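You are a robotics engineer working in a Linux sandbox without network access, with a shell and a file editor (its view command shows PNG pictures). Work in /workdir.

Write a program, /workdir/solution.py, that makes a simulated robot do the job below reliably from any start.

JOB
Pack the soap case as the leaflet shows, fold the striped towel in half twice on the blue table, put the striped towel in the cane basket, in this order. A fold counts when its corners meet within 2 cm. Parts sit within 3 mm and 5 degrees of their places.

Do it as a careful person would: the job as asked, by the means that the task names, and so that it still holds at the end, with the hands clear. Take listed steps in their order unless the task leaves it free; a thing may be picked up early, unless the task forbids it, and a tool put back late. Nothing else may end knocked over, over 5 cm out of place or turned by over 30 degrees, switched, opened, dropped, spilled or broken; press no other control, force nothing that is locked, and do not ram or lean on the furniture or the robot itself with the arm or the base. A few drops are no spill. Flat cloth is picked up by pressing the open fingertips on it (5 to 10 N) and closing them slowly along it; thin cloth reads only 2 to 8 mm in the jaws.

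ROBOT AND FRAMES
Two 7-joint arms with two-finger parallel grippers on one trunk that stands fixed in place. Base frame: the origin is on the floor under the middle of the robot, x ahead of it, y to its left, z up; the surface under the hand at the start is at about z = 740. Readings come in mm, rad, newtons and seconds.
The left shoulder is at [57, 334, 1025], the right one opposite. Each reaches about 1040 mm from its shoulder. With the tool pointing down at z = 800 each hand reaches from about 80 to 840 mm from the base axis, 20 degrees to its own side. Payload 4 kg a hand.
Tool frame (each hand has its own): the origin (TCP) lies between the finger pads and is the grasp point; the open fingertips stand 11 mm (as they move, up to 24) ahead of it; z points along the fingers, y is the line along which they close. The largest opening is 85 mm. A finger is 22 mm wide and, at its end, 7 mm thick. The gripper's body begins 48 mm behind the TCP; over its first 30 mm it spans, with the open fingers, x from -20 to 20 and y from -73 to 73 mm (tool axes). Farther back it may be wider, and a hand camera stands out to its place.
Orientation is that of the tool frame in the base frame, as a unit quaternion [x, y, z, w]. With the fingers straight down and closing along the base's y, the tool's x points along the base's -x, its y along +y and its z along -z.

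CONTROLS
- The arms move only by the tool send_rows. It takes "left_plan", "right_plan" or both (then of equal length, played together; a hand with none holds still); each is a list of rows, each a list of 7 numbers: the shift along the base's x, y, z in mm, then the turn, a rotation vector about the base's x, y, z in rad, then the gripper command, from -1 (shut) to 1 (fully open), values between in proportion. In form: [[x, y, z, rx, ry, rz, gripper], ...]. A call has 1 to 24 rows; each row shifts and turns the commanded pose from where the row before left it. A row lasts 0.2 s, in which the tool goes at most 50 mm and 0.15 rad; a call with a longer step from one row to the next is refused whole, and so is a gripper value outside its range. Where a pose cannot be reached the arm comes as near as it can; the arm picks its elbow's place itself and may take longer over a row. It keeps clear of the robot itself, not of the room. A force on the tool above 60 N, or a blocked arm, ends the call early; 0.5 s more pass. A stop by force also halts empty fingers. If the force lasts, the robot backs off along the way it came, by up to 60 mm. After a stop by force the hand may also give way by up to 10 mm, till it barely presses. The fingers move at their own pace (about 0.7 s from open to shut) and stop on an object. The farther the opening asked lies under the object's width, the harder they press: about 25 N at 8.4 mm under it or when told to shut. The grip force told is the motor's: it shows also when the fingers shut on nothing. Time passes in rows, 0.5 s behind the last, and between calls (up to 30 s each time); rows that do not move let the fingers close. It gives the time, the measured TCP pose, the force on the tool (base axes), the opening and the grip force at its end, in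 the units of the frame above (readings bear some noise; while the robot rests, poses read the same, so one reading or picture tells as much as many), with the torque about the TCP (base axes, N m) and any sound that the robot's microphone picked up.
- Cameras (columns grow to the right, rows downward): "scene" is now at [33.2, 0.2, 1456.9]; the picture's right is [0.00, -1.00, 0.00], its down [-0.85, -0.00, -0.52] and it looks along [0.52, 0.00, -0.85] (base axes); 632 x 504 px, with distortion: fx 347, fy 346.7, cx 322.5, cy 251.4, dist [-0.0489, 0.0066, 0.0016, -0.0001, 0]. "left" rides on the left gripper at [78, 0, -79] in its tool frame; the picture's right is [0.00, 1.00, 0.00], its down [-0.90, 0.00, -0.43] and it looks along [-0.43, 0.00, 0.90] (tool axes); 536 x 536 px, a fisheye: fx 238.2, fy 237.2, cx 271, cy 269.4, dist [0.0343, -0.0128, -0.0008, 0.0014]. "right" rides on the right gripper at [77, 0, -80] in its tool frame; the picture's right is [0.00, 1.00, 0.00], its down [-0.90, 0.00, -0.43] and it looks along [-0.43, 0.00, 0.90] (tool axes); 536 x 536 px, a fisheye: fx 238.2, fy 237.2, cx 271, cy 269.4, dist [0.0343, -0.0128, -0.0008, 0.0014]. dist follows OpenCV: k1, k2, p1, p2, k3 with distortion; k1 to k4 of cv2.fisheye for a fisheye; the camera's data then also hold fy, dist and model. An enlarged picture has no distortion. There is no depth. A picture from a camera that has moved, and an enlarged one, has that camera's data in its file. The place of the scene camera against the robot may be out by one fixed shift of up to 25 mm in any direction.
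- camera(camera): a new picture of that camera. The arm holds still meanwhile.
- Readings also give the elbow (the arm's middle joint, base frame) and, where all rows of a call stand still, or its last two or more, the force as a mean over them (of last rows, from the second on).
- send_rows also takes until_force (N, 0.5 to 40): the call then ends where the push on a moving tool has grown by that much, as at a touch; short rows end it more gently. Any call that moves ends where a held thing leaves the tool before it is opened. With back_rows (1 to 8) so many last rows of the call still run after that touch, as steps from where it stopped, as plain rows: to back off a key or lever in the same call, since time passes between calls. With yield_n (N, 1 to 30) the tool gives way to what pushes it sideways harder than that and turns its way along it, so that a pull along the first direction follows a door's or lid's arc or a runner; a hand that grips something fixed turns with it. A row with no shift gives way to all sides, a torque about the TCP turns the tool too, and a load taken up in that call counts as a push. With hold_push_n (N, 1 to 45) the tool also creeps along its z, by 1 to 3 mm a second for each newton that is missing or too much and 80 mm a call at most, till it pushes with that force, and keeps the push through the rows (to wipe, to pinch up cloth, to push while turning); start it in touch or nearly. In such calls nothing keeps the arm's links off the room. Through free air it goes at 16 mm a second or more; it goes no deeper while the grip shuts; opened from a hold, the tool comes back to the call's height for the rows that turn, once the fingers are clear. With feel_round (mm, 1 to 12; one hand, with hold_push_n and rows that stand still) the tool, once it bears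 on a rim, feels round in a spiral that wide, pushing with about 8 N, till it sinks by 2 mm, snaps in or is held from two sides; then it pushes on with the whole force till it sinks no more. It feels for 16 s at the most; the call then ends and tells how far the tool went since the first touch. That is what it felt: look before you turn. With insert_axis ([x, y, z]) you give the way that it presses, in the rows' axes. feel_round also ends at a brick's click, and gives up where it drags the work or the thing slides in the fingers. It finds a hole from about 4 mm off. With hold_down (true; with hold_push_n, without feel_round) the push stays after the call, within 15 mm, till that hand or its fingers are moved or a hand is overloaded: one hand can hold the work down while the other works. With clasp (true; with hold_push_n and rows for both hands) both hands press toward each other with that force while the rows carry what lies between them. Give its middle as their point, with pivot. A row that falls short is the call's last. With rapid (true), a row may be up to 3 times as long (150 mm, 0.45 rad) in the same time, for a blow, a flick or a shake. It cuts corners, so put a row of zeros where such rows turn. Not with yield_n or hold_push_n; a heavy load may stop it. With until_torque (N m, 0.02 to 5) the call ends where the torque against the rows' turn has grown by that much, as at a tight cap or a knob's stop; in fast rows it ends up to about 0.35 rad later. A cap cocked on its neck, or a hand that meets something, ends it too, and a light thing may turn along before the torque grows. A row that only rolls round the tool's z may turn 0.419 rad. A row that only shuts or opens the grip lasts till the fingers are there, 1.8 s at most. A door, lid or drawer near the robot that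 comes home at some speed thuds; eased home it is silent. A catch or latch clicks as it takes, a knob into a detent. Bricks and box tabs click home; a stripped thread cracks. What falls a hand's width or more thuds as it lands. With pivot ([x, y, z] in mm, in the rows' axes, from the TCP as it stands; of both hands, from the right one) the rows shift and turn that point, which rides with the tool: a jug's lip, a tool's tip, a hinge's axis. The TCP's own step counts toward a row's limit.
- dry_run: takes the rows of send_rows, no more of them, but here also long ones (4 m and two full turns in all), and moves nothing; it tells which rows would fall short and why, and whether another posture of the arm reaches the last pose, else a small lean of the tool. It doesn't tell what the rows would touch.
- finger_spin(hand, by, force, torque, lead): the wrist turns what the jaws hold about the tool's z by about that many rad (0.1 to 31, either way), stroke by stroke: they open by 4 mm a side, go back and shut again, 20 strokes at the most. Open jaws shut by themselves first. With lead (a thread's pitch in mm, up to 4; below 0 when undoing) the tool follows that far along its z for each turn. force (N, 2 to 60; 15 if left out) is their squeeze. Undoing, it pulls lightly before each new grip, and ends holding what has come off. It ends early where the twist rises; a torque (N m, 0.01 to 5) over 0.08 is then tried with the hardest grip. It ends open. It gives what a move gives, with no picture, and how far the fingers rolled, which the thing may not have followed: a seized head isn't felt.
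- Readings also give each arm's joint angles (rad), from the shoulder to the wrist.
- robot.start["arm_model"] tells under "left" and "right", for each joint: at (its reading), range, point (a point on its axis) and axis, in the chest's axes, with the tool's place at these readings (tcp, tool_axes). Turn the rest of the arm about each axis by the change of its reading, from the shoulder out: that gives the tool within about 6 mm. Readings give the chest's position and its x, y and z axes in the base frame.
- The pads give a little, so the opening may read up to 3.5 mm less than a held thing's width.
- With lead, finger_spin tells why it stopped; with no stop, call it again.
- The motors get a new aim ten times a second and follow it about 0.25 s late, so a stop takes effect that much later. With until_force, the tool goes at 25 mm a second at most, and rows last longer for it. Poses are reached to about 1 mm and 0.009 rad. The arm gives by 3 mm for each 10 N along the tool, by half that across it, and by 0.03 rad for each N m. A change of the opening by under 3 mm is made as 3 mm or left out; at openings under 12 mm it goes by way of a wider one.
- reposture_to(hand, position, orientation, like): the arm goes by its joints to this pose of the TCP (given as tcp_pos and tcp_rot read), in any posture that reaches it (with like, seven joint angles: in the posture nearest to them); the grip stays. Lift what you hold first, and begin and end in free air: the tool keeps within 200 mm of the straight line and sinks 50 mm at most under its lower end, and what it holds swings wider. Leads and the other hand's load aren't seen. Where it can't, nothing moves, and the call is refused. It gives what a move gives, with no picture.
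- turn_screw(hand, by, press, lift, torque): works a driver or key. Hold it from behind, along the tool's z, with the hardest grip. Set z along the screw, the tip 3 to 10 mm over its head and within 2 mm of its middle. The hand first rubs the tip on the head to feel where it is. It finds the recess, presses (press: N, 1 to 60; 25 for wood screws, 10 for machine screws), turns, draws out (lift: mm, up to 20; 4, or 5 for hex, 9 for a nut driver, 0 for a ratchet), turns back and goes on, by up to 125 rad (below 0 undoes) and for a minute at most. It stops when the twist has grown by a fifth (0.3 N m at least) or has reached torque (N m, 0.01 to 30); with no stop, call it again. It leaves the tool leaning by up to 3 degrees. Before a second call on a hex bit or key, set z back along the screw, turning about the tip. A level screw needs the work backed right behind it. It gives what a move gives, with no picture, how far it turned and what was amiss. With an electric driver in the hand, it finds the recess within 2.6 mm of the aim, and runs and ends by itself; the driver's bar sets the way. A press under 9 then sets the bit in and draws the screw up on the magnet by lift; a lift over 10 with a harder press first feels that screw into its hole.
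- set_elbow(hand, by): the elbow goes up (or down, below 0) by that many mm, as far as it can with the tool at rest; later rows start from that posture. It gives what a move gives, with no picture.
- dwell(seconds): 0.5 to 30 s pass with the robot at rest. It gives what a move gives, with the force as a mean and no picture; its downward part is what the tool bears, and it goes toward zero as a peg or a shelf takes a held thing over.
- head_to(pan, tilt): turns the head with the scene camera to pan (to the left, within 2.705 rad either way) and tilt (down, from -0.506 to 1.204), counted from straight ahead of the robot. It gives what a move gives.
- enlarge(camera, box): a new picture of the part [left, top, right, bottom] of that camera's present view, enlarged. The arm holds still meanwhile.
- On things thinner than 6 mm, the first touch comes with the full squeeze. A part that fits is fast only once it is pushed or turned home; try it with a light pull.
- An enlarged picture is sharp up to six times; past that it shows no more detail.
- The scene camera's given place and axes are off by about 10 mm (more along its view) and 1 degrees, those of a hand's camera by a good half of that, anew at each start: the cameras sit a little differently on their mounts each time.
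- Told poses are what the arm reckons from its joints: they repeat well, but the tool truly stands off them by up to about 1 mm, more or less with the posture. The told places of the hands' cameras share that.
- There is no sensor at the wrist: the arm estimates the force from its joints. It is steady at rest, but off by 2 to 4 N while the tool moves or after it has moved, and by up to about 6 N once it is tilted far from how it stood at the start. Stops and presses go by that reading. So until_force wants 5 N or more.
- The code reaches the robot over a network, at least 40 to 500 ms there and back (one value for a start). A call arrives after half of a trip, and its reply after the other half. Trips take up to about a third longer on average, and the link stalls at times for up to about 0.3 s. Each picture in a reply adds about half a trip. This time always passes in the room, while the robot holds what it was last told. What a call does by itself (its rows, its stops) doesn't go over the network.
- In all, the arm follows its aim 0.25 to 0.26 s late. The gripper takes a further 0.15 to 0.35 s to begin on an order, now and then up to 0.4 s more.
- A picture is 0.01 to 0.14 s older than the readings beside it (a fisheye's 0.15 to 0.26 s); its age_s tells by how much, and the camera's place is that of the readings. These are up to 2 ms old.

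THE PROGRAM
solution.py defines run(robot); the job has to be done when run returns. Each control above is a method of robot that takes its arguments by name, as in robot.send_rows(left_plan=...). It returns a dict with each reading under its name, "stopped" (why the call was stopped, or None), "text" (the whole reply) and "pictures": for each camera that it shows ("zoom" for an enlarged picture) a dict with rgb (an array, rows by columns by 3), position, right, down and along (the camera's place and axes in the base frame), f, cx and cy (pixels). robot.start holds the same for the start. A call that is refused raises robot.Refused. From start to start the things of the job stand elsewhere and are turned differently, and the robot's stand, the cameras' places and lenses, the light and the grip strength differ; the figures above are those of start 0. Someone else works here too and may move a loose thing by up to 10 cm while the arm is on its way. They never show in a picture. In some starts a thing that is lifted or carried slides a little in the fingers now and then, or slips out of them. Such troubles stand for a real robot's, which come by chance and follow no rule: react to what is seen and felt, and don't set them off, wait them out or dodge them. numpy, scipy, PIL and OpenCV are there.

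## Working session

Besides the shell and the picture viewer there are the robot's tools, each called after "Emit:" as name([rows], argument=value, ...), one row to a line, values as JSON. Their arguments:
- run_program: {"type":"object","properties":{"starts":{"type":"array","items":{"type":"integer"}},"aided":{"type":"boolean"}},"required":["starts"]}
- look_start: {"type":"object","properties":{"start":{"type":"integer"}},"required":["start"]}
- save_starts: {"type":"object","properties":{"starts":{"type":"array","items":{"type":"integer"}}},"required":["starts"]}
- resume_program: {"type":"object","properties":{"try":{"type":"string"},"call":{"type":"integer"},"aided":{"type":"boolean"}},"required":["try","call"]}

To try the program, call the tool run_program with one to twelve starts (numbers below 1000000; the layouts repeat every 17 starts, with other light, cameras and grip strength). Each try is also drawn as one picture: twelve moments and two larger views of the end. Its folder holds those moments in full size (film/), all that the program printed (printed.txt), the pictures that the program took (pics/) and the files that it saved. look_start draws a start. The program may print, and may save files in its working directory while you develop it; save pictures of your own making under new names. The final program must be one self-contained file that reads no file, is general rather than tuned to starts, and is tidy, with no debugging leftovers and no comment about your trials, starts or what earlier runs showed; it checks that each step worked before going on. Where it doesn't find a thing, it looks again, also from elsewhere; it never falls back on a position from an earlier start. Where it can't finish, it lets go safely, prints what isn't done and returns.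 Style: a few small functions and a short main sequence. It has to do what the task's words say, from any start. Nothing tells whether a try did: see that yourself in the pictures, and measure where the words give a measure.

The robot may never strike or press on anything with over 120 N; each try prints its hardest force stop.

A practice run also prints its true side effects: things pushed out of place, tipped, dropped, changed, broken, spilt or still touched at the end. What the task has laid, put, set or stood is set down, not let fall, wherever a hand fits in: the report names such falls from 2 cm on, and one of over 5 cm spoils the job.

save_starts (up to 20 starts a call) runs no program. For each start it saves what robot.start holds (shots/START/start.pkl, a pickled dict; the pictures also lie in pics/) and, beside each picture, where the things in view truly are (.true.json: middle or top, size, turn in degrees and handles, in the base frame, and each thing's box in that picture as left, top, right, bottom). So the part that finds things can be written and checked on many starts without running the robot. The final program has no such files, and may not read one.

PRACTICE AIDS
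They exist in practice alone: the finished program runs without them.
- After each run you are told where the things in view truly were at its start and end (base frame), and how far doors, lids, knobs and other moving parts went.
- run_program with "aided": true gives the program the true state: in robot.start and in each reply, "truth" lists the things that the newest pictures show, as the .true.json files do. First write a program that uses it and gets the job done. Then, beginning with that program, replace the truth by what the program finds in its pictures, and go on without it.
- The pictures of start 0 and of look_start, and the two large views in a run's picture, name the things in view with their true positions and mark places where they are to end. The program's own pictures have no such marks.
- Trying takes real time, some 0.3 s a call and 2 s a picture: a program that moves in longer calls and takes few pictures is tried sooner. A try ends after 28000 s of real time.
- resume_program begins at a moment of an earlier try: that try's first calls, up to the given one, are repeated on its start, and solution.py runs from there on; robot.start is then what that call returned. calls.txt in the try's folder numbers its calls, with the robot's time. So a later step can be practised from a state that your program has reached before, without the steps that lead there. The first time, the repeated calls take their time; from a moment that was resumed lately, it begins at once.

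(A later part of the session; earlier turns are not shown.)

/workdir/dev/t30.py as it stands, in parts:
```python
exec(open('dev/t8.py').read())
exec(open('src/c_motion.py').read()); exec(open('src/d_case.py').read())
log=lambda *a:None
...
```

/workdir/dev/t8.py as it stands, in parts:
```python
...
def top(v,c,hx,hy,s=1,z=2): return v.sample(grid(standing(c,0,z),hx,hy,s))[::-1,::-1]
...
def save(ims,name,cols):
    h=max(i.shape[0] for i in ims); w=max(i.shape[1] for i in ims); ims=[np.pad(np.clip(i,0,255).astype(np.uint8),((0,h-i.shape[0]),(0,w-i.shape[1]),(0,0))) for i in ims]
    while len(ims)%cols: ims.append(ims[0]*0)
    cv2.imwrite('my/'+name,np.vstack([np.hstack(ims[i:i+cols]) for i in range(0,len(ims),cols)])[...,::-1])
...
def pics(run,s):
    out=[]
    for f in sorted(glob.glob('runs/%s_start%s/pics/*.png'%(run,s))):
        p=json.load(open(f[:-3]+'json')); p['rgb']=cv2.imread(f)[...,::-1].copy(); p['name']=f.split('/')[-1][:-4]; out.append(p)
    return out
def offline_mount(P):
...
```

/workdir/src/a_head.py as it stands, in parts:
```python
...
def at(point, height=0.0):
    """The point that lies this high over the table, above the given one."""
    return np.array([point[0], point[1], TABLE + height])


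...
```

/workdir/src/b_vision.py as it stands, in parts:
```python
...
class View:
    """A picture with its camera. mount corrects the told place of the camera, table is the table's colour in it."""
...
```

Emit:
run_program(starts=[5736,5737,5738,5739,5740,5741,5742,5743,5744,5745,5746,5747])

```text
start 5736: the program ran to its end; ended at 325 s after 186 calls; force stops 0; side effects: none; picture: runs/070_start5736/film.png
truly, at the start (base frame, mm): copper soap case middle [597.0, 359.0, 756.0], turned -86.0 degrees; soap strainer middle [480.0, 360.0, 761.0], turned -109.0 degrees; laurel soap middle [562.0, 544.0, 757.0], turned 179.0 degrees; rose soap middle [734.0, 557.0, 757.0], turned 60.0 degrees; pumice stone middle [446.0, 528.0, 757.0], turned 8.0 degrees; henna pot middle [625.0, 553.0, 757.0], turned -151.0 degrees; copper case lid middle [732.0, 356.0, 769.0], turned -109.0 degrees; striped towel middle [600.0, 1.0, 741.0], its own corners [[441.0, 198.0, 741.0], [473.0, -202.0, 741.0], [750.0, -191.0, 741.0], [718.0, 209.0, 741.0]], 100% lying open; blue table top [750.0, 30.0, 740.0], turned -90.0 degrees; hamam basket top [680.0, -337.0, 745.0], turned -94.0 degrees
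truly, at the end (base frame, mm): copper soap case middle [601.0, 356.0, 756.0], turned -86.0 degrees; soap strainer middle [602.0, 356.0, 765.0], turned -86.0 degrees; laurel soap middle [598.0, 418.0, 767.0], turned 94.0 degrees; copper case lid middle [602.0, 356.0, 791.0], turned -86.0 degrees; striped towel middle [679.0, -332.0, 750.0], its own corners [[578.0, -263.0, 746.0], [586.0, -277.0, 751.0], [581.0, -269.0, 748.0], [579.0, -276.0, 748.0]], 27% lying open; blue table top [750.0, 30.0, 740.0], turned -90.0 degrees; hamam basket top [680.0, -337.0, 745.0], turned -94.0 degrees; cane basket middle [680.0, -337.0, 760.0], turned -94.0 degrees
The job is done.

start 5737: the program ran to its end; ended at 397 s after 231 calls; force stops 0; side effects: none; picture: runs/070_start5737/film.png
truly, at the start (base frame, mm): copper soap case middle [539.0, 154.0, 756.0], turned -87.0 degrees; soap strainer middle [435.0, 165.0, 761.0], turned -97.0 degrees; laurel soap middle [749.0, 412.0, 757.0], turned -21.0 degrees; rose soap middle [604.0, 386.0, 757.0], turned 101.0 degrees; pumice stone middle [540.0, 321.0, 757.0], turned -22.0 degrees; henna pot middle [666.0, 335.0, 757.0], turned 7.0 degrees; copper case lid middle [674.0, 178.0, 769.0], turned -83.0 degrees; striped towel middle [560.0, -150.0, 741.0], its own corners [[393.0, 40.0, 741.0], [441.0, -358.0, 741.0], [718.0, -335.0, 741.0], [669.0, 63.0, 741.0]], 100% lying open; blue table top [700.0, -120.0, 740.0], turned -90.0 degrees; hamam basket top [581.0, -533.0, 745.0], turned -73.0 degrees; cane basket middle [581.0, -533.0, 760.0], turned -73.0 degrees
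truly, at the end (base frame, mm): copper soap case middle [543.0, 150.0, 756.0], turned -88.0 degrees; soap strainer middle [543.0, 150.0, 765.0], turned -88.0 degrees; pumice stone middle [545.0, 125.0, 767.0], turned -34.0 degrees; copper case lid middle [544.0, 150.0, 791.0], turned -88.0 degrees; striped towel middle [583.0, -533.0, 752.0], its own corners [[466.0, -511.0, 746.0], [478.0, -506.0, 751.0], [469.0, -509.0, 749.0], [472.0, -518.0, 748.0]], 26% lying open; blue table top [700.0, -120.0, 740.0], turned -90.0 degrees; hamam basket top [581.0, -533.0, 745.0], turned -73.0 degrees; cane basket middle [581.0, -533.0, 760.0], turned -73.0 degrees
Trying again: the towel does not slide.
The job is done.

start 5738: the program ran to its end; ended at 327 s after 187 calls; force stops 0; side effects: none; picture: runs/070_start5738/film.png
truly, at the start (base frame, mm): copper soap case middle [604.0, 203.0, 756.0], turned -99.0 degrees; soap strainer middle [486.0, 213.0, 761.0], turned -100.0 degrees; laurel soap middle [537.0, 351.0, 757.0], turned -83.0 degrees; rose soap middle [580.0, 443.0, 757.0], turned 174.0 degrees; pumice stone middle [673.0, 423.0, 757.0], turned 94.0 degrees; henna pot middle [474.0, 421.0, 757.0], turned -168.0 degrees; copper case lid middle [751.0, 197.0, 769.0], turned -70.0 degrees; striped towel middle [649.0, -118.0, 741.0], its own corners [[498.0, 85.0, 741.0], [514.0, -316.0, 741.0], [791.0, -316.0, 741.0], [775.0, 85.0, 741.0]], 100% lying open; blue table top [750.0, -70.0, 740.0], turned -90.0 degrees; hamam basket top [635.0, -458.0, 745.0], turned -76.0 degrees; cane basket middle [635.0, -458.0, 760.0], turned -76.0 degrees
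truly, at the end (base frame, mm): copper soap case middle [607.0, 200.0, 756.0], turned -99.0 degrees; soap strainer middle [607.0, 200.0, 765.0], turned -99.0 degrees; laurel soap middle [617.0, 260.0, 767.0], turned -99.0 degrees; henna pot middle [596.0, 137.0, 767.0], turned 170.0 degrees; copper case lid middle [607.0, 199.0, 791.0], turned -99.0 degrees; striped towel middle [640.0, -444.0, 750.0], its own corners [[530.0, -399.0, 746.0], [539.0, -404.0, 751.0], [532.0, -398.0, 749.0], [533.0, -408.0, 748.0]], 26% lying open; blue table top [750.0, -70.0, 740.0], turned -90.0 degrees; hamam basket top [635.0, -458.0, 745.0], turned -76.0 degrees; cane basket middle [635.0, -458.0, 760.0], turned -76.0 degrees
The job is done.

start 5739: the program ran to its end; ended at 350 s after 177 calls; force stops 0; side effects: none; picture: runs/070_start5739/film.png
truly, at the start (base frame, mm): copper soap case middle [564.0, 225.0, 756.0], turned -99.0 degrees; soap strainer middle [462.0, 183.0, 761.0], turned -91.0 degrees; laurel soap middle [552.0, 416.0, 757.0], turned 91.0 degrees; rose soap middle [751.0, 453.0, 757.0], turned -118.0 degrees; pumice stone middle [632.0, 416.0, 757.0], turned -154.0 degrees; henna pot middle [432.0, 358.0, 757.0], turned 63.0 degrees; copper case lid middle [709.0, 248.0, 769.0], turned -86.0 degrees; striped towel middle [600.0, -112.0, 741.0], its own corners [[462.0, 100.0, 741.0], [453.0, -301.0, 741.0], [730.0, -318.0, 741.0], [739.0, 83.0, 741.0]], 100% lying open; blue table top [700.0, -70.0, 740.0], turned -90.0 degrees; hamam basket top [562.0, -476.0, 745.0], turned -104.0 degrees; cane basket middle [562.0, -476.0, 760.0], turned -104.0 degrees
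truly, at the end (base frame, mm): copper soap case middle [568.0, 220.0, 756.0], turned -98.0 degrees; soap strainer middle [568.0, 221.0, 765.0], turned -98.0 degrees; laurel soap middle [578.0, 282.0, 767.0], turned 82.0 degrees; copper case lid middle [568.0, 220.0, 791.0], turned -98.0 degrees; striped towel middle [562.0, -476.0, 750.0], its own corners [[478.0, -393.0, 746.0], [483.0, -402.0, 751.0], [484.0, -391.0, 749.0], [475.0, -404.0, 748.0]], 26% lying open; blue table top [700.0, -70.0, 740.0], turned -90.0 degrees; hamam basket top [562.0, -476.0, 745.0], turned -104.0 degrees; cane basket middle [562.0, -476.0, 760.0], turned -104.0 degrees
The job is done.

start 5740: the program ran to its end; ended at 331 s after 184 calls; force stops 0; side effects: none; picture: runs/070_start5740/film.png
truly, at the start (base frame, mm): copper soap case middle [589.0, 248.0, 756.0], turned -75.0 degrees; soap strainer middle [430.0, 254.0, 761.0], turned -122.0 degrees; laurel soap middle [397.0, 443.0, 757.0], turned -2.0 degrees; rose soap middle [580.0, 443.0, 757.0], turned -36.0 degrees; pumice stone middle [677.0, 500.0, 757.0], turned -173.0 degrees; henna pot middle [515.0, 385.0, 757.0], turned -86.0 degrees; copper case lid middle [729.0, 296.0, 769.0], turned 95.0 degrees; striped towel middle [579.0, -69.0, 741.0], its own corners [[418.0, 126.0, 741.0], [455.0, -274.0, 741.0], [731.0, -258.0, 741.0], [693.0, 140.0, 741.0]], 100% lying open; blue table top [700.0, -20.0, 740.0], turned -90.0 degrees; hamam basket top [615.0, -440.0, 745.0], turned -117.0 degrees
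truly, at the end (base frame, mm): copper soap case middle [593.0, 246.0, 756.0], turned -75.0 degrees; soap strainer middle [594.0, 246.0, 765.0], turned -75.0 degrees; henna pot middle [610.0, 183.0, 767.0], turned -85.0 degrees; copper case lid middle [594.0, 246.0, 791.0], turned 105.0 degrees; striped towel middle [627.0, -444.0, 752.0], its own corners [[570.0, -339.0, 746.0], [575.0, -347.0, 751.0], [577.0, -340.0, 749.0], [567.0, -349.0, 748.0]], 26% lying open; blue table top [700.0, -20.0, 740.0], turned -90.0 degrees; hamam basket top [622.0, -444.0, 745.0], turned -119.0 degrees; cane basket middle [622.0, -444.0, 760.0], turned -119.0 degrees
The job is done.

start 5741: the program ran to its end; ended at 366 s after 199 calls; force stops 0; side effects: none; picture: runs/070_start5741/film.png
truly, at the start (base frame, mm): copper soap case middle [561.0, 268.0, 756.0], turned -88.0 degrees; soap strainer middle [438.0, 326.0, 761.0], turned -87.0 degrees; laurel soap middle [561.0, 397.0, 757.0], turned -87.0 degrees; rose soap middle [515.0, 510.0, 757.0], turned -37.0 degrees; pumice stone middle [653.0, 439.0, 757.0], turned -3.0 degrees; henna pot middle [718.0, 461.0, 757.0], turned -87.0 degrees; copper case lid middle [671.0, 265.0, 769.0], turned -89.0 degrees; striped towel middle [604.0, -62.0, 741.0], its own corners [[438.0, 128.0, 741.0], [485.0, -270.0, 741.0], [761.0, -247.0, 741.0], [714.0, 151.0, 741.0]], 100% lying open; blue table top [700.0, -20.0, 740.0], turned -90.0 degrees; hamam basket top [653.0, -432.0, 745.0], turned -103.0 degrees; leaflet middle [875.0, 137.0, 873.0], turned -95.0 degrees
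truly, at the end (base frame, mm): copper soap case middle [566.0, 264.0, 756.0], turned -87.0 degrees; soap strainer middle [567.0, 264.0, 765.0], turned -87.0 degrees; laurel soap middle [564.0, 325.0, 767.0], turned -87.0 degrees; copper case lid middle [567.0, 264.0, 791.0], turned -88.0 degrees; striped towel middle [658.0, -424.0, 752.0], its own corners [[571.0, -340.0, 746.0], [575.0, -352.0, 751.0], [576.0, -343.0, 749.0], [572.0, -351.0, 748.0]], 25% lying open; blue table top [700.0, -20.0, 740.0], turned -90.0 degrees; hamam basket top [653.0, -432.0, 745.0], turned -103.0 degrees; cane basket middle [653.0, -432.0, 760.0], turned -103.0 degrees
The job is done.

start 5742: the program ran to its end; ended at 346 s after 199 calls; force stops 0; side effects: none; picture: runs/070_start5742/film.png
truly, at the start (base frame, mm): copper soap case middle [553.0, 304.0, 756.0], turned -85.0 degrees; soap strainer middle [430.0, 349.0, 761.0], turned -88.0 degrees; laurel soap middle [607.0, 453.0, 757.0], turned 169.0 degrees; rose soap middle [679.0, 471.0, 757.0], turned -117.0 degrees; pumice stone middle [594.0, 540.0, 757.0], turned -21.0 degrees; henna pot middle [511.0, 464.0, 757.0], turned 57.0 degrees; copper case lid middle [670.0, 315.0, 769.0], turned -90.0 degrees; striped towel middle [594.0, -16.0, 741.0], its own corners [[430.0, 176.0, 741.0], [473.0, -223.0, 741.0], [749.0, -203.0, 741.0], [706.0, 195.0, 741.0]], 100% lying open; blue table top [700.0, 30.0, 740.0], turned -90.0 degrees; hamam basket top [562.0, -390.0, 745.0], turned -71.0 degrees; cane basket middle [562.0, -390.0, 760.0], turned -71.0 degrees
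truly, at the end (base frame, mm): copper soap case middle [557.0, 301.0, 756.0], turned -85.0 degrees; soap strainer middle [556.0, 301.0, 765.0], turned -85.0 degrees; laurel soap middle [551.0, 363.0, 767.0], turned 96.0 degrees; henna pot middle [563.0, 238.0, 767.0], turned 49.0 degrees; copper case lid middle [557.0, 301.0, 791.0], turned -85.0 degrees; striped towel middle [552.0, -378.0, 750.0], its own corners [[437.0, -359.0, 746.0], [446.0, -356.0, 751.0], [441.0, -348.0, 749.0], [439.0, -365.0, 748.0]], 27% lying open; blue table top [700.0, 30.0, 740.0], turned -90.0 degrees; hamam basket top [562.0, -390.0, 745.0], turned -71.0 degrees; cane basket middle [562.0, -390.0, 760.0], turned -71.0 degrees
Trying again: the rose soap has slipped out.
The job is done.

start 5743: the program ran to its end; ended at 402 s after 216 calls; force stops 0; side effects: none; picture: runs/070_start5743/film.png
truly, at the start (base frame, mm): copper soap case middle [592.0, 254.0, 756.0], turned -84.0 degrees; soap strainer middle [454.0, 246.0, 761.0], turned -87.0 degrees; laurel soap middle [557.0, 419.0, 757.0], turned 50.0 degrees; rose soap middle [572.0, 507.0, 757.0], turned -144.0 degrees; pumice stone middle [659.0, 467.0, 757.0], turned 88.0 degrees; henna pot middle [437.0, 391.0, 757.0], turned 78.0 degrees; copper case lid middle [754.0, 284.0, 769.0], turned -83.0 degrees; striped towel middle [599.0, -44.0, 741.0], its own corners [[452.0, 162.0, 741.0], [460.0, -239.0, 741.0], [737.0, -244.0, 741.0], [729.0, 157.0, 741.0]], 100% lying open; blue table top [750.0, -20.0, 740.0], turned -90.0 degrees; hamam basket top [732.0, -414.0, 745.0], turned -101.0 degrees; cane basket middle [732.0, -414.0, 760.0], turned -101.0 degrees
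truly, at the end (base frame, mm): copper soap case middle [606.0, 253.0, 756.0], turned -78.0 degrees; soap strainer middle [607.0, 253.0, 765.0], turned -78.0 degrees; laurel soap middle [593.0, 314.0, 767.0], turned 101.0 degrees; copper case lid middle [607.0, 254.0, 791.0], turned -78.0 degrees; striped towel middle [740.0, -403.0, 750.0], its own corners [[654.0, -320.0, 746.0], [657.0, -332.0, 751.0], [656.0, -323.0, 748.0], [653.0, -330.0, 748.0]], 26% lying open; blue table top [750.0, -20.0, 740.0], turned -90.0 degrees; hamam basket top [732.0, -414.0, 745.0], turned -101.0 degrees; cane basket middle [732.0, -414.0, 760.0], turned -101.0 degrees
Trying again: the fingers met something on the way to the rose soap.
Trying again: the rose soap has slipped out.
The job is done.

start 5744: the program ran to its end; ended at 327 s after 178 calls; force stops 0; side effects: none; picture: runs/070_start5744/film.png
truly, at the start (base frame, mm): copper soap case middle [604.0, 310.0, 756.0], turned -89.0 degrees; soap strainer middle [493.0, 261.0, 761.0], turned -92.0 degrees; laurel soap middle [717.0, 522.0, 757.0], turned 150.0 degrees; rose soap middle [498.0, 386.0, 757.0], turned -113.0 degrees; pumice stone middle [774.0, 414.0, 757.0], turned 88.0 degrees; henna pot middle [572.0, 513.0, 757.0], turned -79.0 degrees; copper case lid middle [748.0, 261.0, 769.0], turned -89.0 degrees; striped towel middle [652.0, -54.0, 741.0], its own corners [[501.0, 149.0, 741.0], [517.0, -252.0, 741.0], [794.0, -251.0, 741.0], [778.0, 149.0, 741.0]], 100% lying open; blue table top [750.0, -20.0, 740.0], turned -90.0 degrees; hamam basket top [651.0, -405.0, 745.0], turned -101.0 degrees; cane basket middle [651.0, -405.0, 760.0], turned -101.0 degrees
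truly, at the end (base frame, mm): copper soap case middle [608.0, 306.0, 756.0], turned -89.0 degrees; soap strainer middle [609.0, 306.0, 765.0], turned -89.0 degrees; rose soap middle [609.0, 329.0, 767.0], turned -89.0 degrees; copper case lid middle [609.0, 306.0, 791.0], turned -89.0 degrees; striped towel middle [646.0, -412.0, 753.0], its own corners [[546.0, -348.0, 746.0], [571.0, -337.0, 750.0], [554.0, -341.0, 749.0], [551.0, -350.0, 748.0]], 26% lying open; blue table top [750.0, -20.0, 740.0], turned -90.0 degrees; hamam basket top [651.0, -405.0, 745.0], turned -101.0 degrees; cane basket middle [651.0, -405.0, 760.0], turned -101.0 degrees
The job is done.

start 5745: the program ran to its end; ended at 365 s after 209 calls; force stops 0; side effects: none; picture: runs/070_start5745/film.png
truly, at the start (base frame, mm): copper soap case middle [591.0, 302.0, 756.0], turned -89.0 degrees; soap strainer middle [437.0, 235.0, 761.0], turned 119.0 degrees; laurel soap middle [458.0, 396.0, 757.0], turned 101.0 degrees; rose soap middle [537.0, 437.0, 757.0], turned 122.0 degrees; pumice stone middle [455.0, 482.0, 757.0], turned 86.0 degrees; henna pot middle [618.0, 509.0, 757.0], turned -173.0 degrees; copper case lid middle [708.0, 363.0, 769.0], turned -80.0 degrees; striped towel middle [586.0, -70.0, 741.0], its own corners [[445.0, 139.0, 741.0], [443.0, -262.0, 741.0], [720.0, -274.0, 741.0], [722.0, 127.0, 741.0]], 100% lying open; blue table top [700.0, -20.0, 740.0], turned -90.0 degrees; hamam basket top [576.0, -428.0, 745.0], turned -91.0 degrees; cane basket middle [576.0, -428.0, 760.0], turned -91.0 degrees
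truly, at the end (base frame, mm): copper soap case middle [594.0, 298.0, 756.0], turned -89.0 degrees; soap strainer middle [594.0, 299.0, 765.0], turned 91.0 degrees; rose soap middle [595.0, 320.0, 767.0], turned 92.0 degrees; pumice stone middle [595.0, 274.0, 767.0], turned 79.0 degrees; copper case lid middle [594.0, 298.0, 791.0], turned -89.0 degrees; striped towel middle [575.0, -413.0, 750.0], its own corners [[474.0, -348.0, 746.0], [482.0, -357.0, 751.0], [478.0, -349.0, 749.0], [474.0, -359.0, 748.0]], 26% lying open; blue table top [700.0, -20.0, 740.0], turned -90.0 degrees; hamam basket top [576.0, -428.0, 745.0], turned -91.0 degrees; cane basket middle [576.0, -428.0, 760.0], turned -91.0 degrees
Trying again: the strainer has slipped out.
Trying again: the lid has slipped out.
The job is done.

start 5746: the program ran to its end; ended at 380 s after 193 calls; force stops 0; side effects: none; picture: runs/070_start5746/film.png
truly, at the start (base frame, mm): copper soap case middle [551.0, 253.0, 756.0], turned -86.0 degrees; soap strainer middle [434.0, 226.0, 761.0], turned -87.0 degrees; laurel soap middle [609.0, 495.0, 757.0], turned 88.0 degrees; rose soap middle [688.0, 474.0, 757.0], turned 161.0 degrees; pumice stone middle [716.0, 380.0, 757.0], turned -65.0 degrees; henna pot middle [366.0, 207.0, 757.0], turned 81.0 degrees; copper case lid middle [733.0, 247.0, 769.0], turned -90.0 degrees; striped towel middle [547.0, -65.0, 741.0], its own corners [[410.0, 145.0, 748.0], [401.0, -255.0, 741.0], [678.0, -271.0, 741.0], [686.0, 130.0, 741.0]], 100% lying open; blue table top [700.0, -20.0, 740.0], turned -90.0 degrees; hamam basket top [604.0, -418.0, 745.0], turned -89.0 degrees
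truly, at the end (base frame, mm): copper soap case middle [555.0, 249.0, 756.0], turned -86.0 degrees; soap strainer middle [555.0, 249.0, 765.0], turned -86.0 degrees; copper case lid middle [555.0, 249.0, 791.0], turned -86.0 degrees; striped towel middle [604.0, -408.0, 750.0], its own corners [[503.0, -343.0, 746.0], [511.0, -353.0, 751.0], [510.0, -346.0, 749.0], [504.0, -353.0, 748.0]], 26% lying open; blue table top [700.0, -20.0, 740.0], turned -90.0 degrees; hamam basket top [604.0, -418.0, 745.0], turned -89.0 degrees; cane basket middle [604.0, -418.0, 760.0], turned -89.0 degrees
Trying again: the strainer has slipped out.
The job is done.

start 5747: the program ran to its end; ended at 354 s after 182 calls; force stops 0; side effects: none; picture: runs/070_start5747/film.png
truly, at the start (base frame, mm): copper soap case middle [564.0, 273.0, 756.0], turned -94.0 degrees; soap strainer middle [435.0, 306.0, 761.0], turned -103.0 degrees; laurel soap middle [773.0, 286.0, 757.0], turned 14.0 degrees; rose soap middle [566.0, 430.0, 757.0], turned -101.0 degrees; pumice stone middle [734.0, 440.0, 757.0], turned 49.0 degrees; henna pot middle [675.0, 502.0, 757.0], turned -1.0 degrees; copper case lid middle [678.0, 273.0, 769.0], turned -85.0 degrees; striped towel middle [596.0, -67.0, 741.0], its own corners [[427.0, 121.0, 741.0], [480.0, -276.0, 741.0], [756.0, -250.0, 741.0], [703.0, 147.0, 741.0]], 100% lying open; blue table top [700.0, -20.0, 740.0], turned -90.0 degrees; hamam basket top [542.0, -417.0, 745.0], turned -85.0 degrees; cane basket middle [542.0, -417.0, 760.0], turned -85.0 degrees
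truly, at the end (base frame, mm): copper soap case middle [568.0, 268.0, 756.0], turned -94.0 degrees; soap strainer middle [568.0, 268.0, 765.0], turned -94.0 degrees; rose soap middle [570.0, 290.0, 767.0], turned -94.0 degrees; pumice stone middle [567.0, 244.0, 767.0], turned 90.0 degrees; henna pot middle [564.0, 205.0, 767.0], turned -18.0 degrees; copper case lid middle [569.0, 267.0, 791.0], turned -94.0 degrees; striped towel middle [540.0, -415.0, 750.0], its own corners [[434.0, -357.0, 746.0], [445.0, -362.0, 751.0], [439.0, -356.0, 749.0], [437.0, -366.0, 748.0]], 27% lying open; blue table top [700.0, -20.0, 740.0], turned -90.0 degrees; hamam basket top [542.0, -417.0, 745.0], turned -85.0 degrees; cane basket middle [542.0, -417.0, 760.0], turned -85.0 degrees
The job is done.
```

```bash
cd /workdir; ls runs/070_start5744/pics | grep png | tail -16; tail -62 runs/070_start5744/calls.txt | cut -c1-170
```

```text
124_left.png
133_left.png
137_left.png
140_left.png
142_left.png
144_left.png
162_left.png
165_left.png
179_left.png
181_right.png
185_left.png
187_left.png
193_left.png
197_right.png
205_right.png
211_right.png
117 188.9 s camera
118 192.8 s send_rows
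119 192.9 s camera
120 194.4 s send_rows
121 196.6 s send_rows
122 206.2 s send_rows
123 207.8 s send_rows
124 209.4 s send_rows
125 211.1 s send_rows
126 212.3 s send_rows
127 217.5 s send_rows
128 220.9 s send_rows
129 223.0 s send_rows
130 225.2 s send_rows
131 227.0 s send_rows
132 230.6 s send_rows
133 230.7 s camera
134 234.5 s send_rows
135 236.3 s send_rows
136 236.4 s camera
137 237.7 s send_rows
138 239.9 s send_rows
139 243.7 s send_rows
140 244.9 s send_rows
141 249.3 s send_rows
142 254.7 s send_rows
143 256.1 s send_rows
144 258.2 s send_rows
145 260.4 s send_rows
146 264.8 s send_rows
147 268.2 s send_rows
148 268.3 s camera
149 270.6 s send_rows
150 270.7 s camera
151 272.9 s send_rows
152 274.1 s send_rows
153 274.2 s camera
154 275.9 s send_rows
155 276.0 s camera
156 277.2 s send_rows
157 281.7 s send_rows
158 282.9 s send_rows
159 283.9 s send_rows
160 285.1 s send_rows
161 285.2 s camera
162 287.8 s send_rows
163 290.6 s send_rows
164 290.7 s camera
165 294.5 s send_rows
166 297.5 s send_rows
167 299.5 s send_rows
168 301.3 s send_rows
169 306.2 s send_rows
170 311.4 s send_rows
171 311.5 s camera
172 316.1 s send_rows
173 318.2 s send_rows
174 321.8 s send_rows
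175 323.6 s send_rows
176 323.7 s camera
177 324.6 s send_rows
178 326.6 s send_rows
```

View /workdir/runs/070_start5744/film.png

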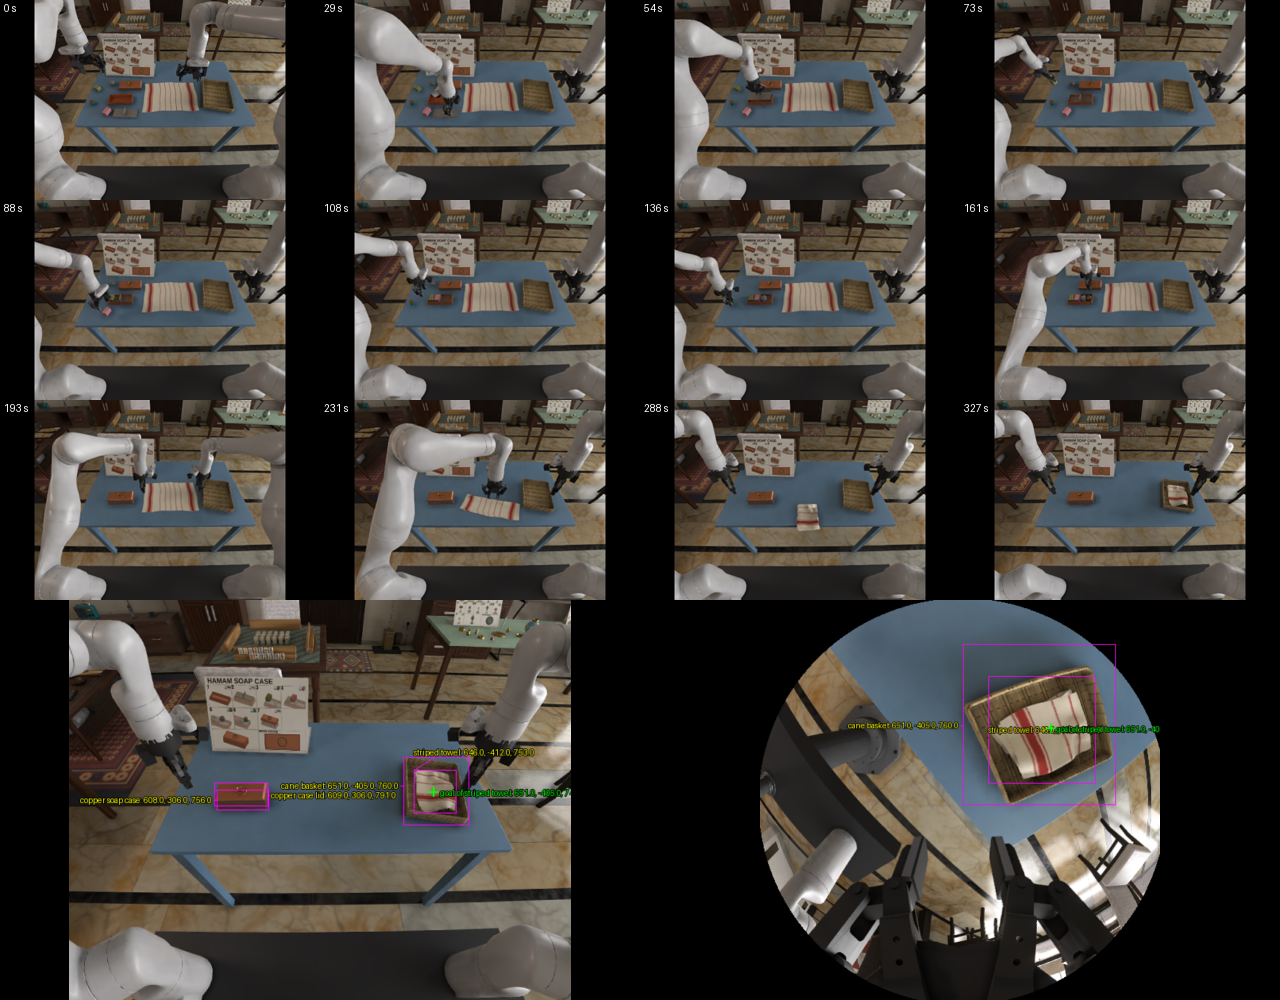

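```bash
cd /workdir && cat > dev/t31.py <<'E'
exec(open('dev/t8.py').read())
exec(open('src/c_motion.py').read()); exec(open('src/d_case.py').read())
log=lambda *a:None
P=pics(sys.argv[1],sys.argv[2]); m,t=offline_mount(P); ims=[]
for p in P:
    if p['name'].split('_')[0] in sys.argv[3:]:
        v=View(p,m if 'left' in p['name'] else np.zeros(6)); c=at(v.frame[:3,3])
        im=np.ascontiguousarray(top(v,c,190,190,.7,5)); cv2.putText(im,p['name'],(5,20),0,.6,(255,255,0),2); ims.append(im)
save(ims,'a1.png',3)
E
python3 dev/t31.py 070 5744 162 179 187 193 197 211
```

```text
(no output)
```

View /workdir/my/a1.png

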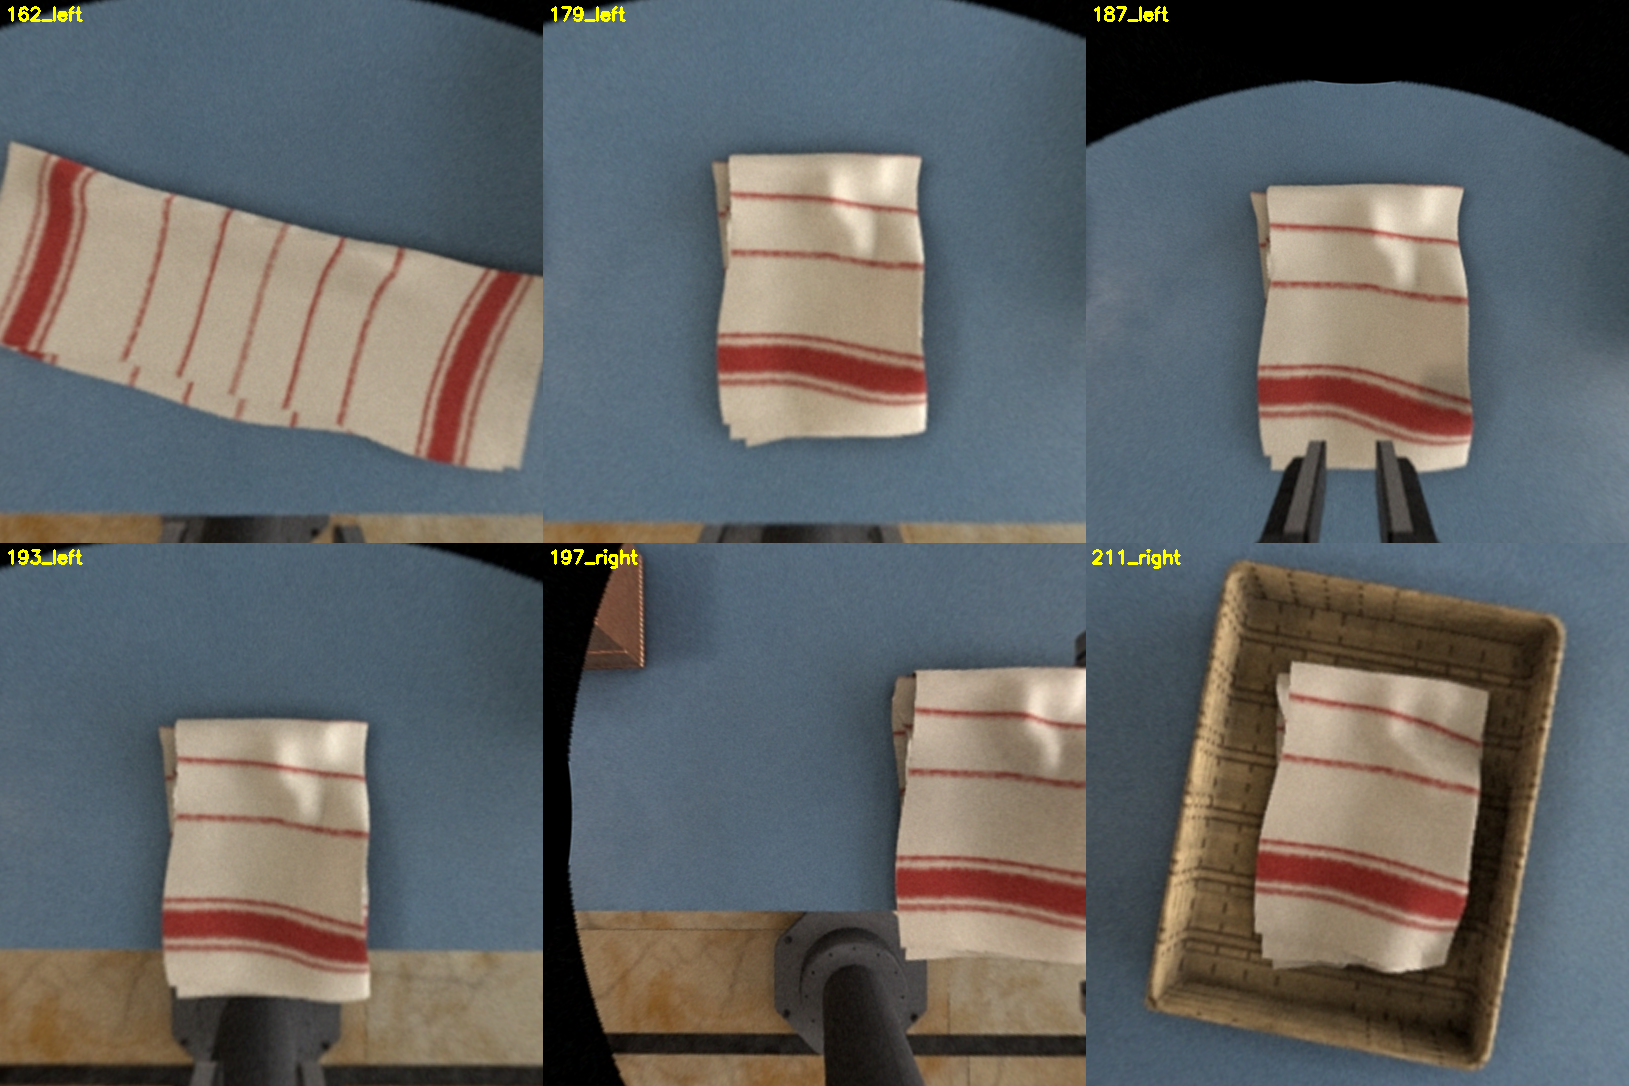

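```bash
cd /workdir && ls runs/070_start5737/pics | grep png | tail -22 | tr '\n' ' '; echo; ls runs/070_start5743/pics | grep png | head -44 | tr '\n' ' '; L=$(ls runs/070_start5737/pics | grep png | tail -16 | head -12 | cut -d_ -f1 | tr '\n' ' '); sed -i 's/190,190,.7,5/190,190,1,5/; s/a1.png.,3/a1.png'"'"',4/' dev/t31.py; python3 dev/t31.py 070 5737 $L
```

```text
154_left.png 167_left.png 171_left.png 189_left.png 191_right.png 193_right.png 196_left.png 198_left.png 205_left.png 207_left.png 213_left.png 215_left.png 222_left.png 225_left.png 234_left.png 236_left.png 242_left.png 244_left.png 251_left.png 254_right.png 262_right.png 268_right.png 
000_left.png 000_right.png 000_scene.png 005_left.png 008_left.png 011_left.png 013_left.png 016_left.png 019_left.png 026_left.png 027_zoom.png 037_left.png 040_left.png 047_left.png 057_left.png 060_left.png 069_left.png 071_left.png 073_left.png 076_left.png 084_left.png 089_left.png 091_left.png 094_left.png 097_left.png 100_left.png 107_left.png 116_left.png 118_left.png 125_left.png 134_left.png 137_left.png 143_left.png 152_left.png 155_left.png 161_left.png 171_left.png 174_left.png 177_left.png 179_left.png 182_left.png 198_left.png 201_left.png 219_left.png 
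```

View /workdir/my/a1.png

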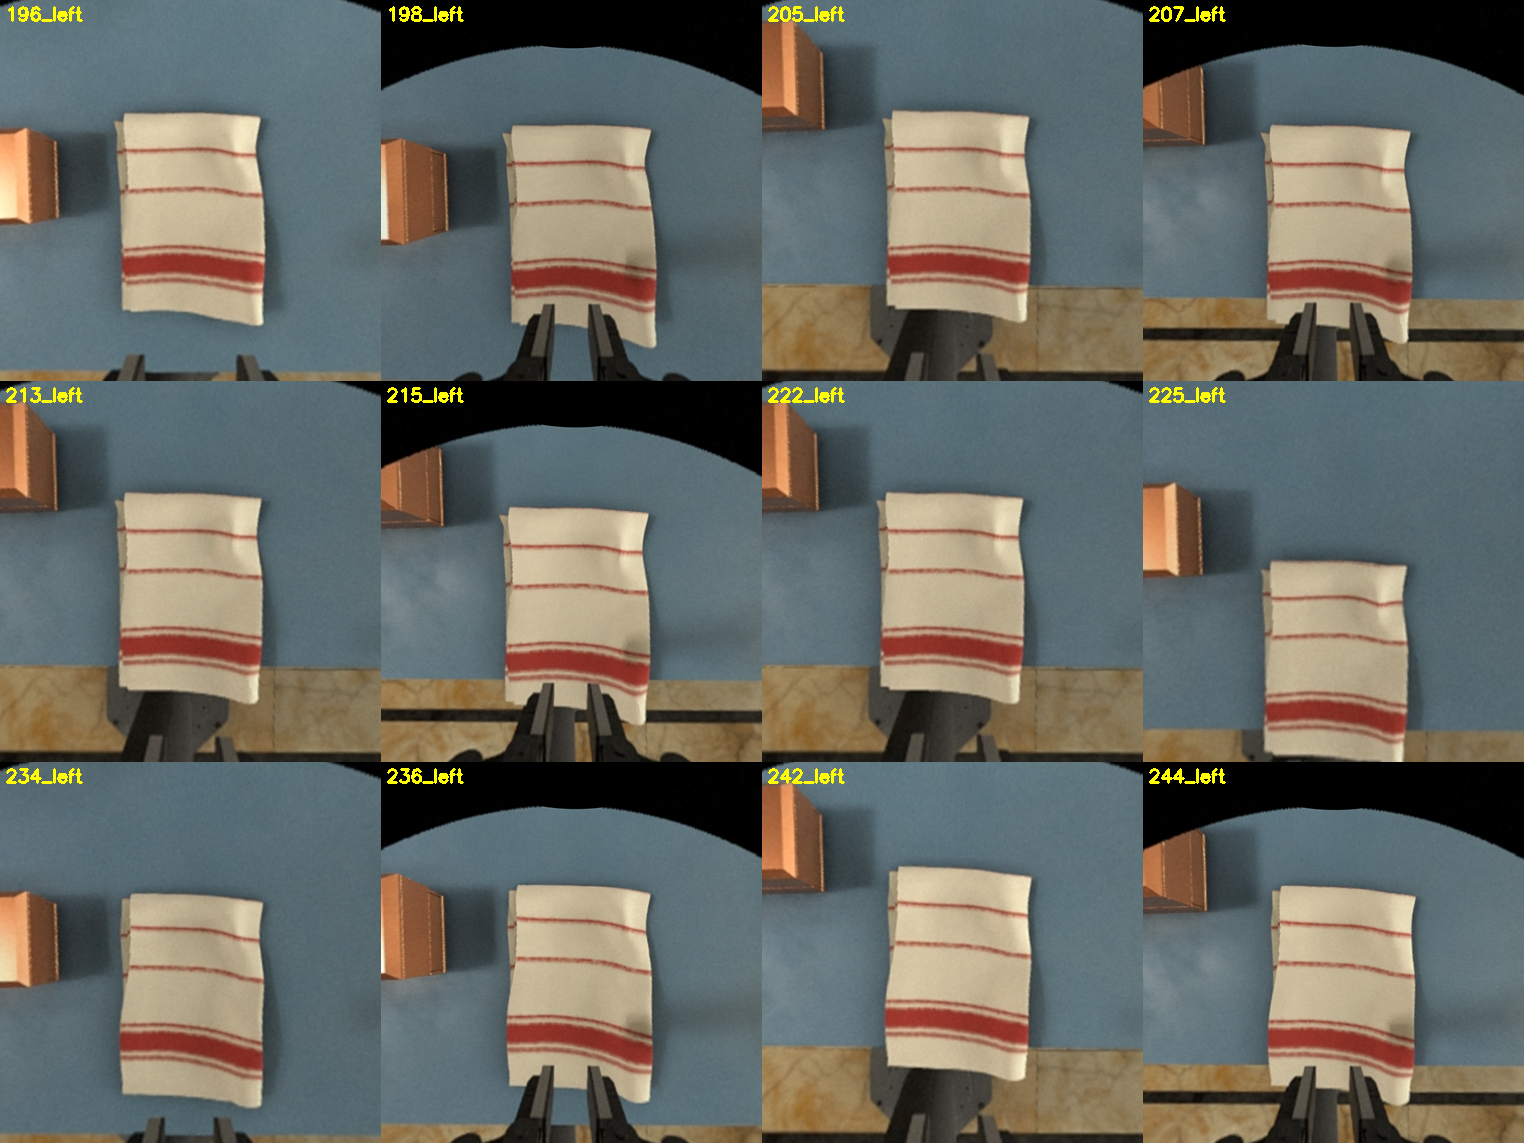

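```bash
cd /workdir && cat > dev/t32.py <<'E'
exec(open('dev/t8.py').read())
P=pics(sys.argv[1],sys.argv[2]); ims=[]
for p in P:
    if p['name'].split('_')[0] in sys.argv[3:]:
        im=cv2.resize(p['rgb'],(400,400)); cv2.putText(im,p['name'],(5,20),0,.6,(255,255,0),2); ims.append(im)
save(ims,'a1.png',4)
E
python3 dev/t32.py 070 5743 060 069 071 073 076 084 089 091 094 097 100 107 116 118; sed -n 52,100p runs/070_start5743/calls.txt | tr '\n' ';'
```

```text
52 96.2 s send_rows;53 98.7 s send_rows;54 98.9 s camera;55 100.5 s send_rows;56 100.8 s camera;57 103.4 s send_rows;58 103.6 s camera;59 105.5 s send_rows;60 105.7 s camera;61 107.0 s send_rows;62 108.8 s send_rows;63 110.7 s send_rows;64 112.4 s send_rows;65 114.8 s send_rows;66 116.1 s send_rows;67 116.3 s camera;68 118.6 s send_rows;69 120.3 s send_rows;70 121.6 s send_rows;71 121.8 s camera;72 123.5 s send_rows;73 123.8 s camera;74 126.4 s send_rows;75 126.7 s camera;76 127.9 s send_rows;77 130.4 s send_rows;78 130.6 s camera;79 136.4 s send_rows;80 136.6 s camera;81 137.9 s send_rows;82 139.6 s send_rows;83 141.5 s send_rows;84 143.2 s send_rows;85 144.8 s send_rows;86 145.0 s camera;87 146.9 s send_rows;88 148.0 s send_rows;89 150.5 s send_rows;90 152.0 s send_rows;91 153.7 s send_rows;92 155.0 s send_rows;93 156.5 s send_rows;94 156.7 s camera;95 159.4 s send_rows;96 159.6 s camera;97 160.9 s send_rows;98 162.8 s send_rows;99 164.8 s send_rows;100 166.5 s send_rows;
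```

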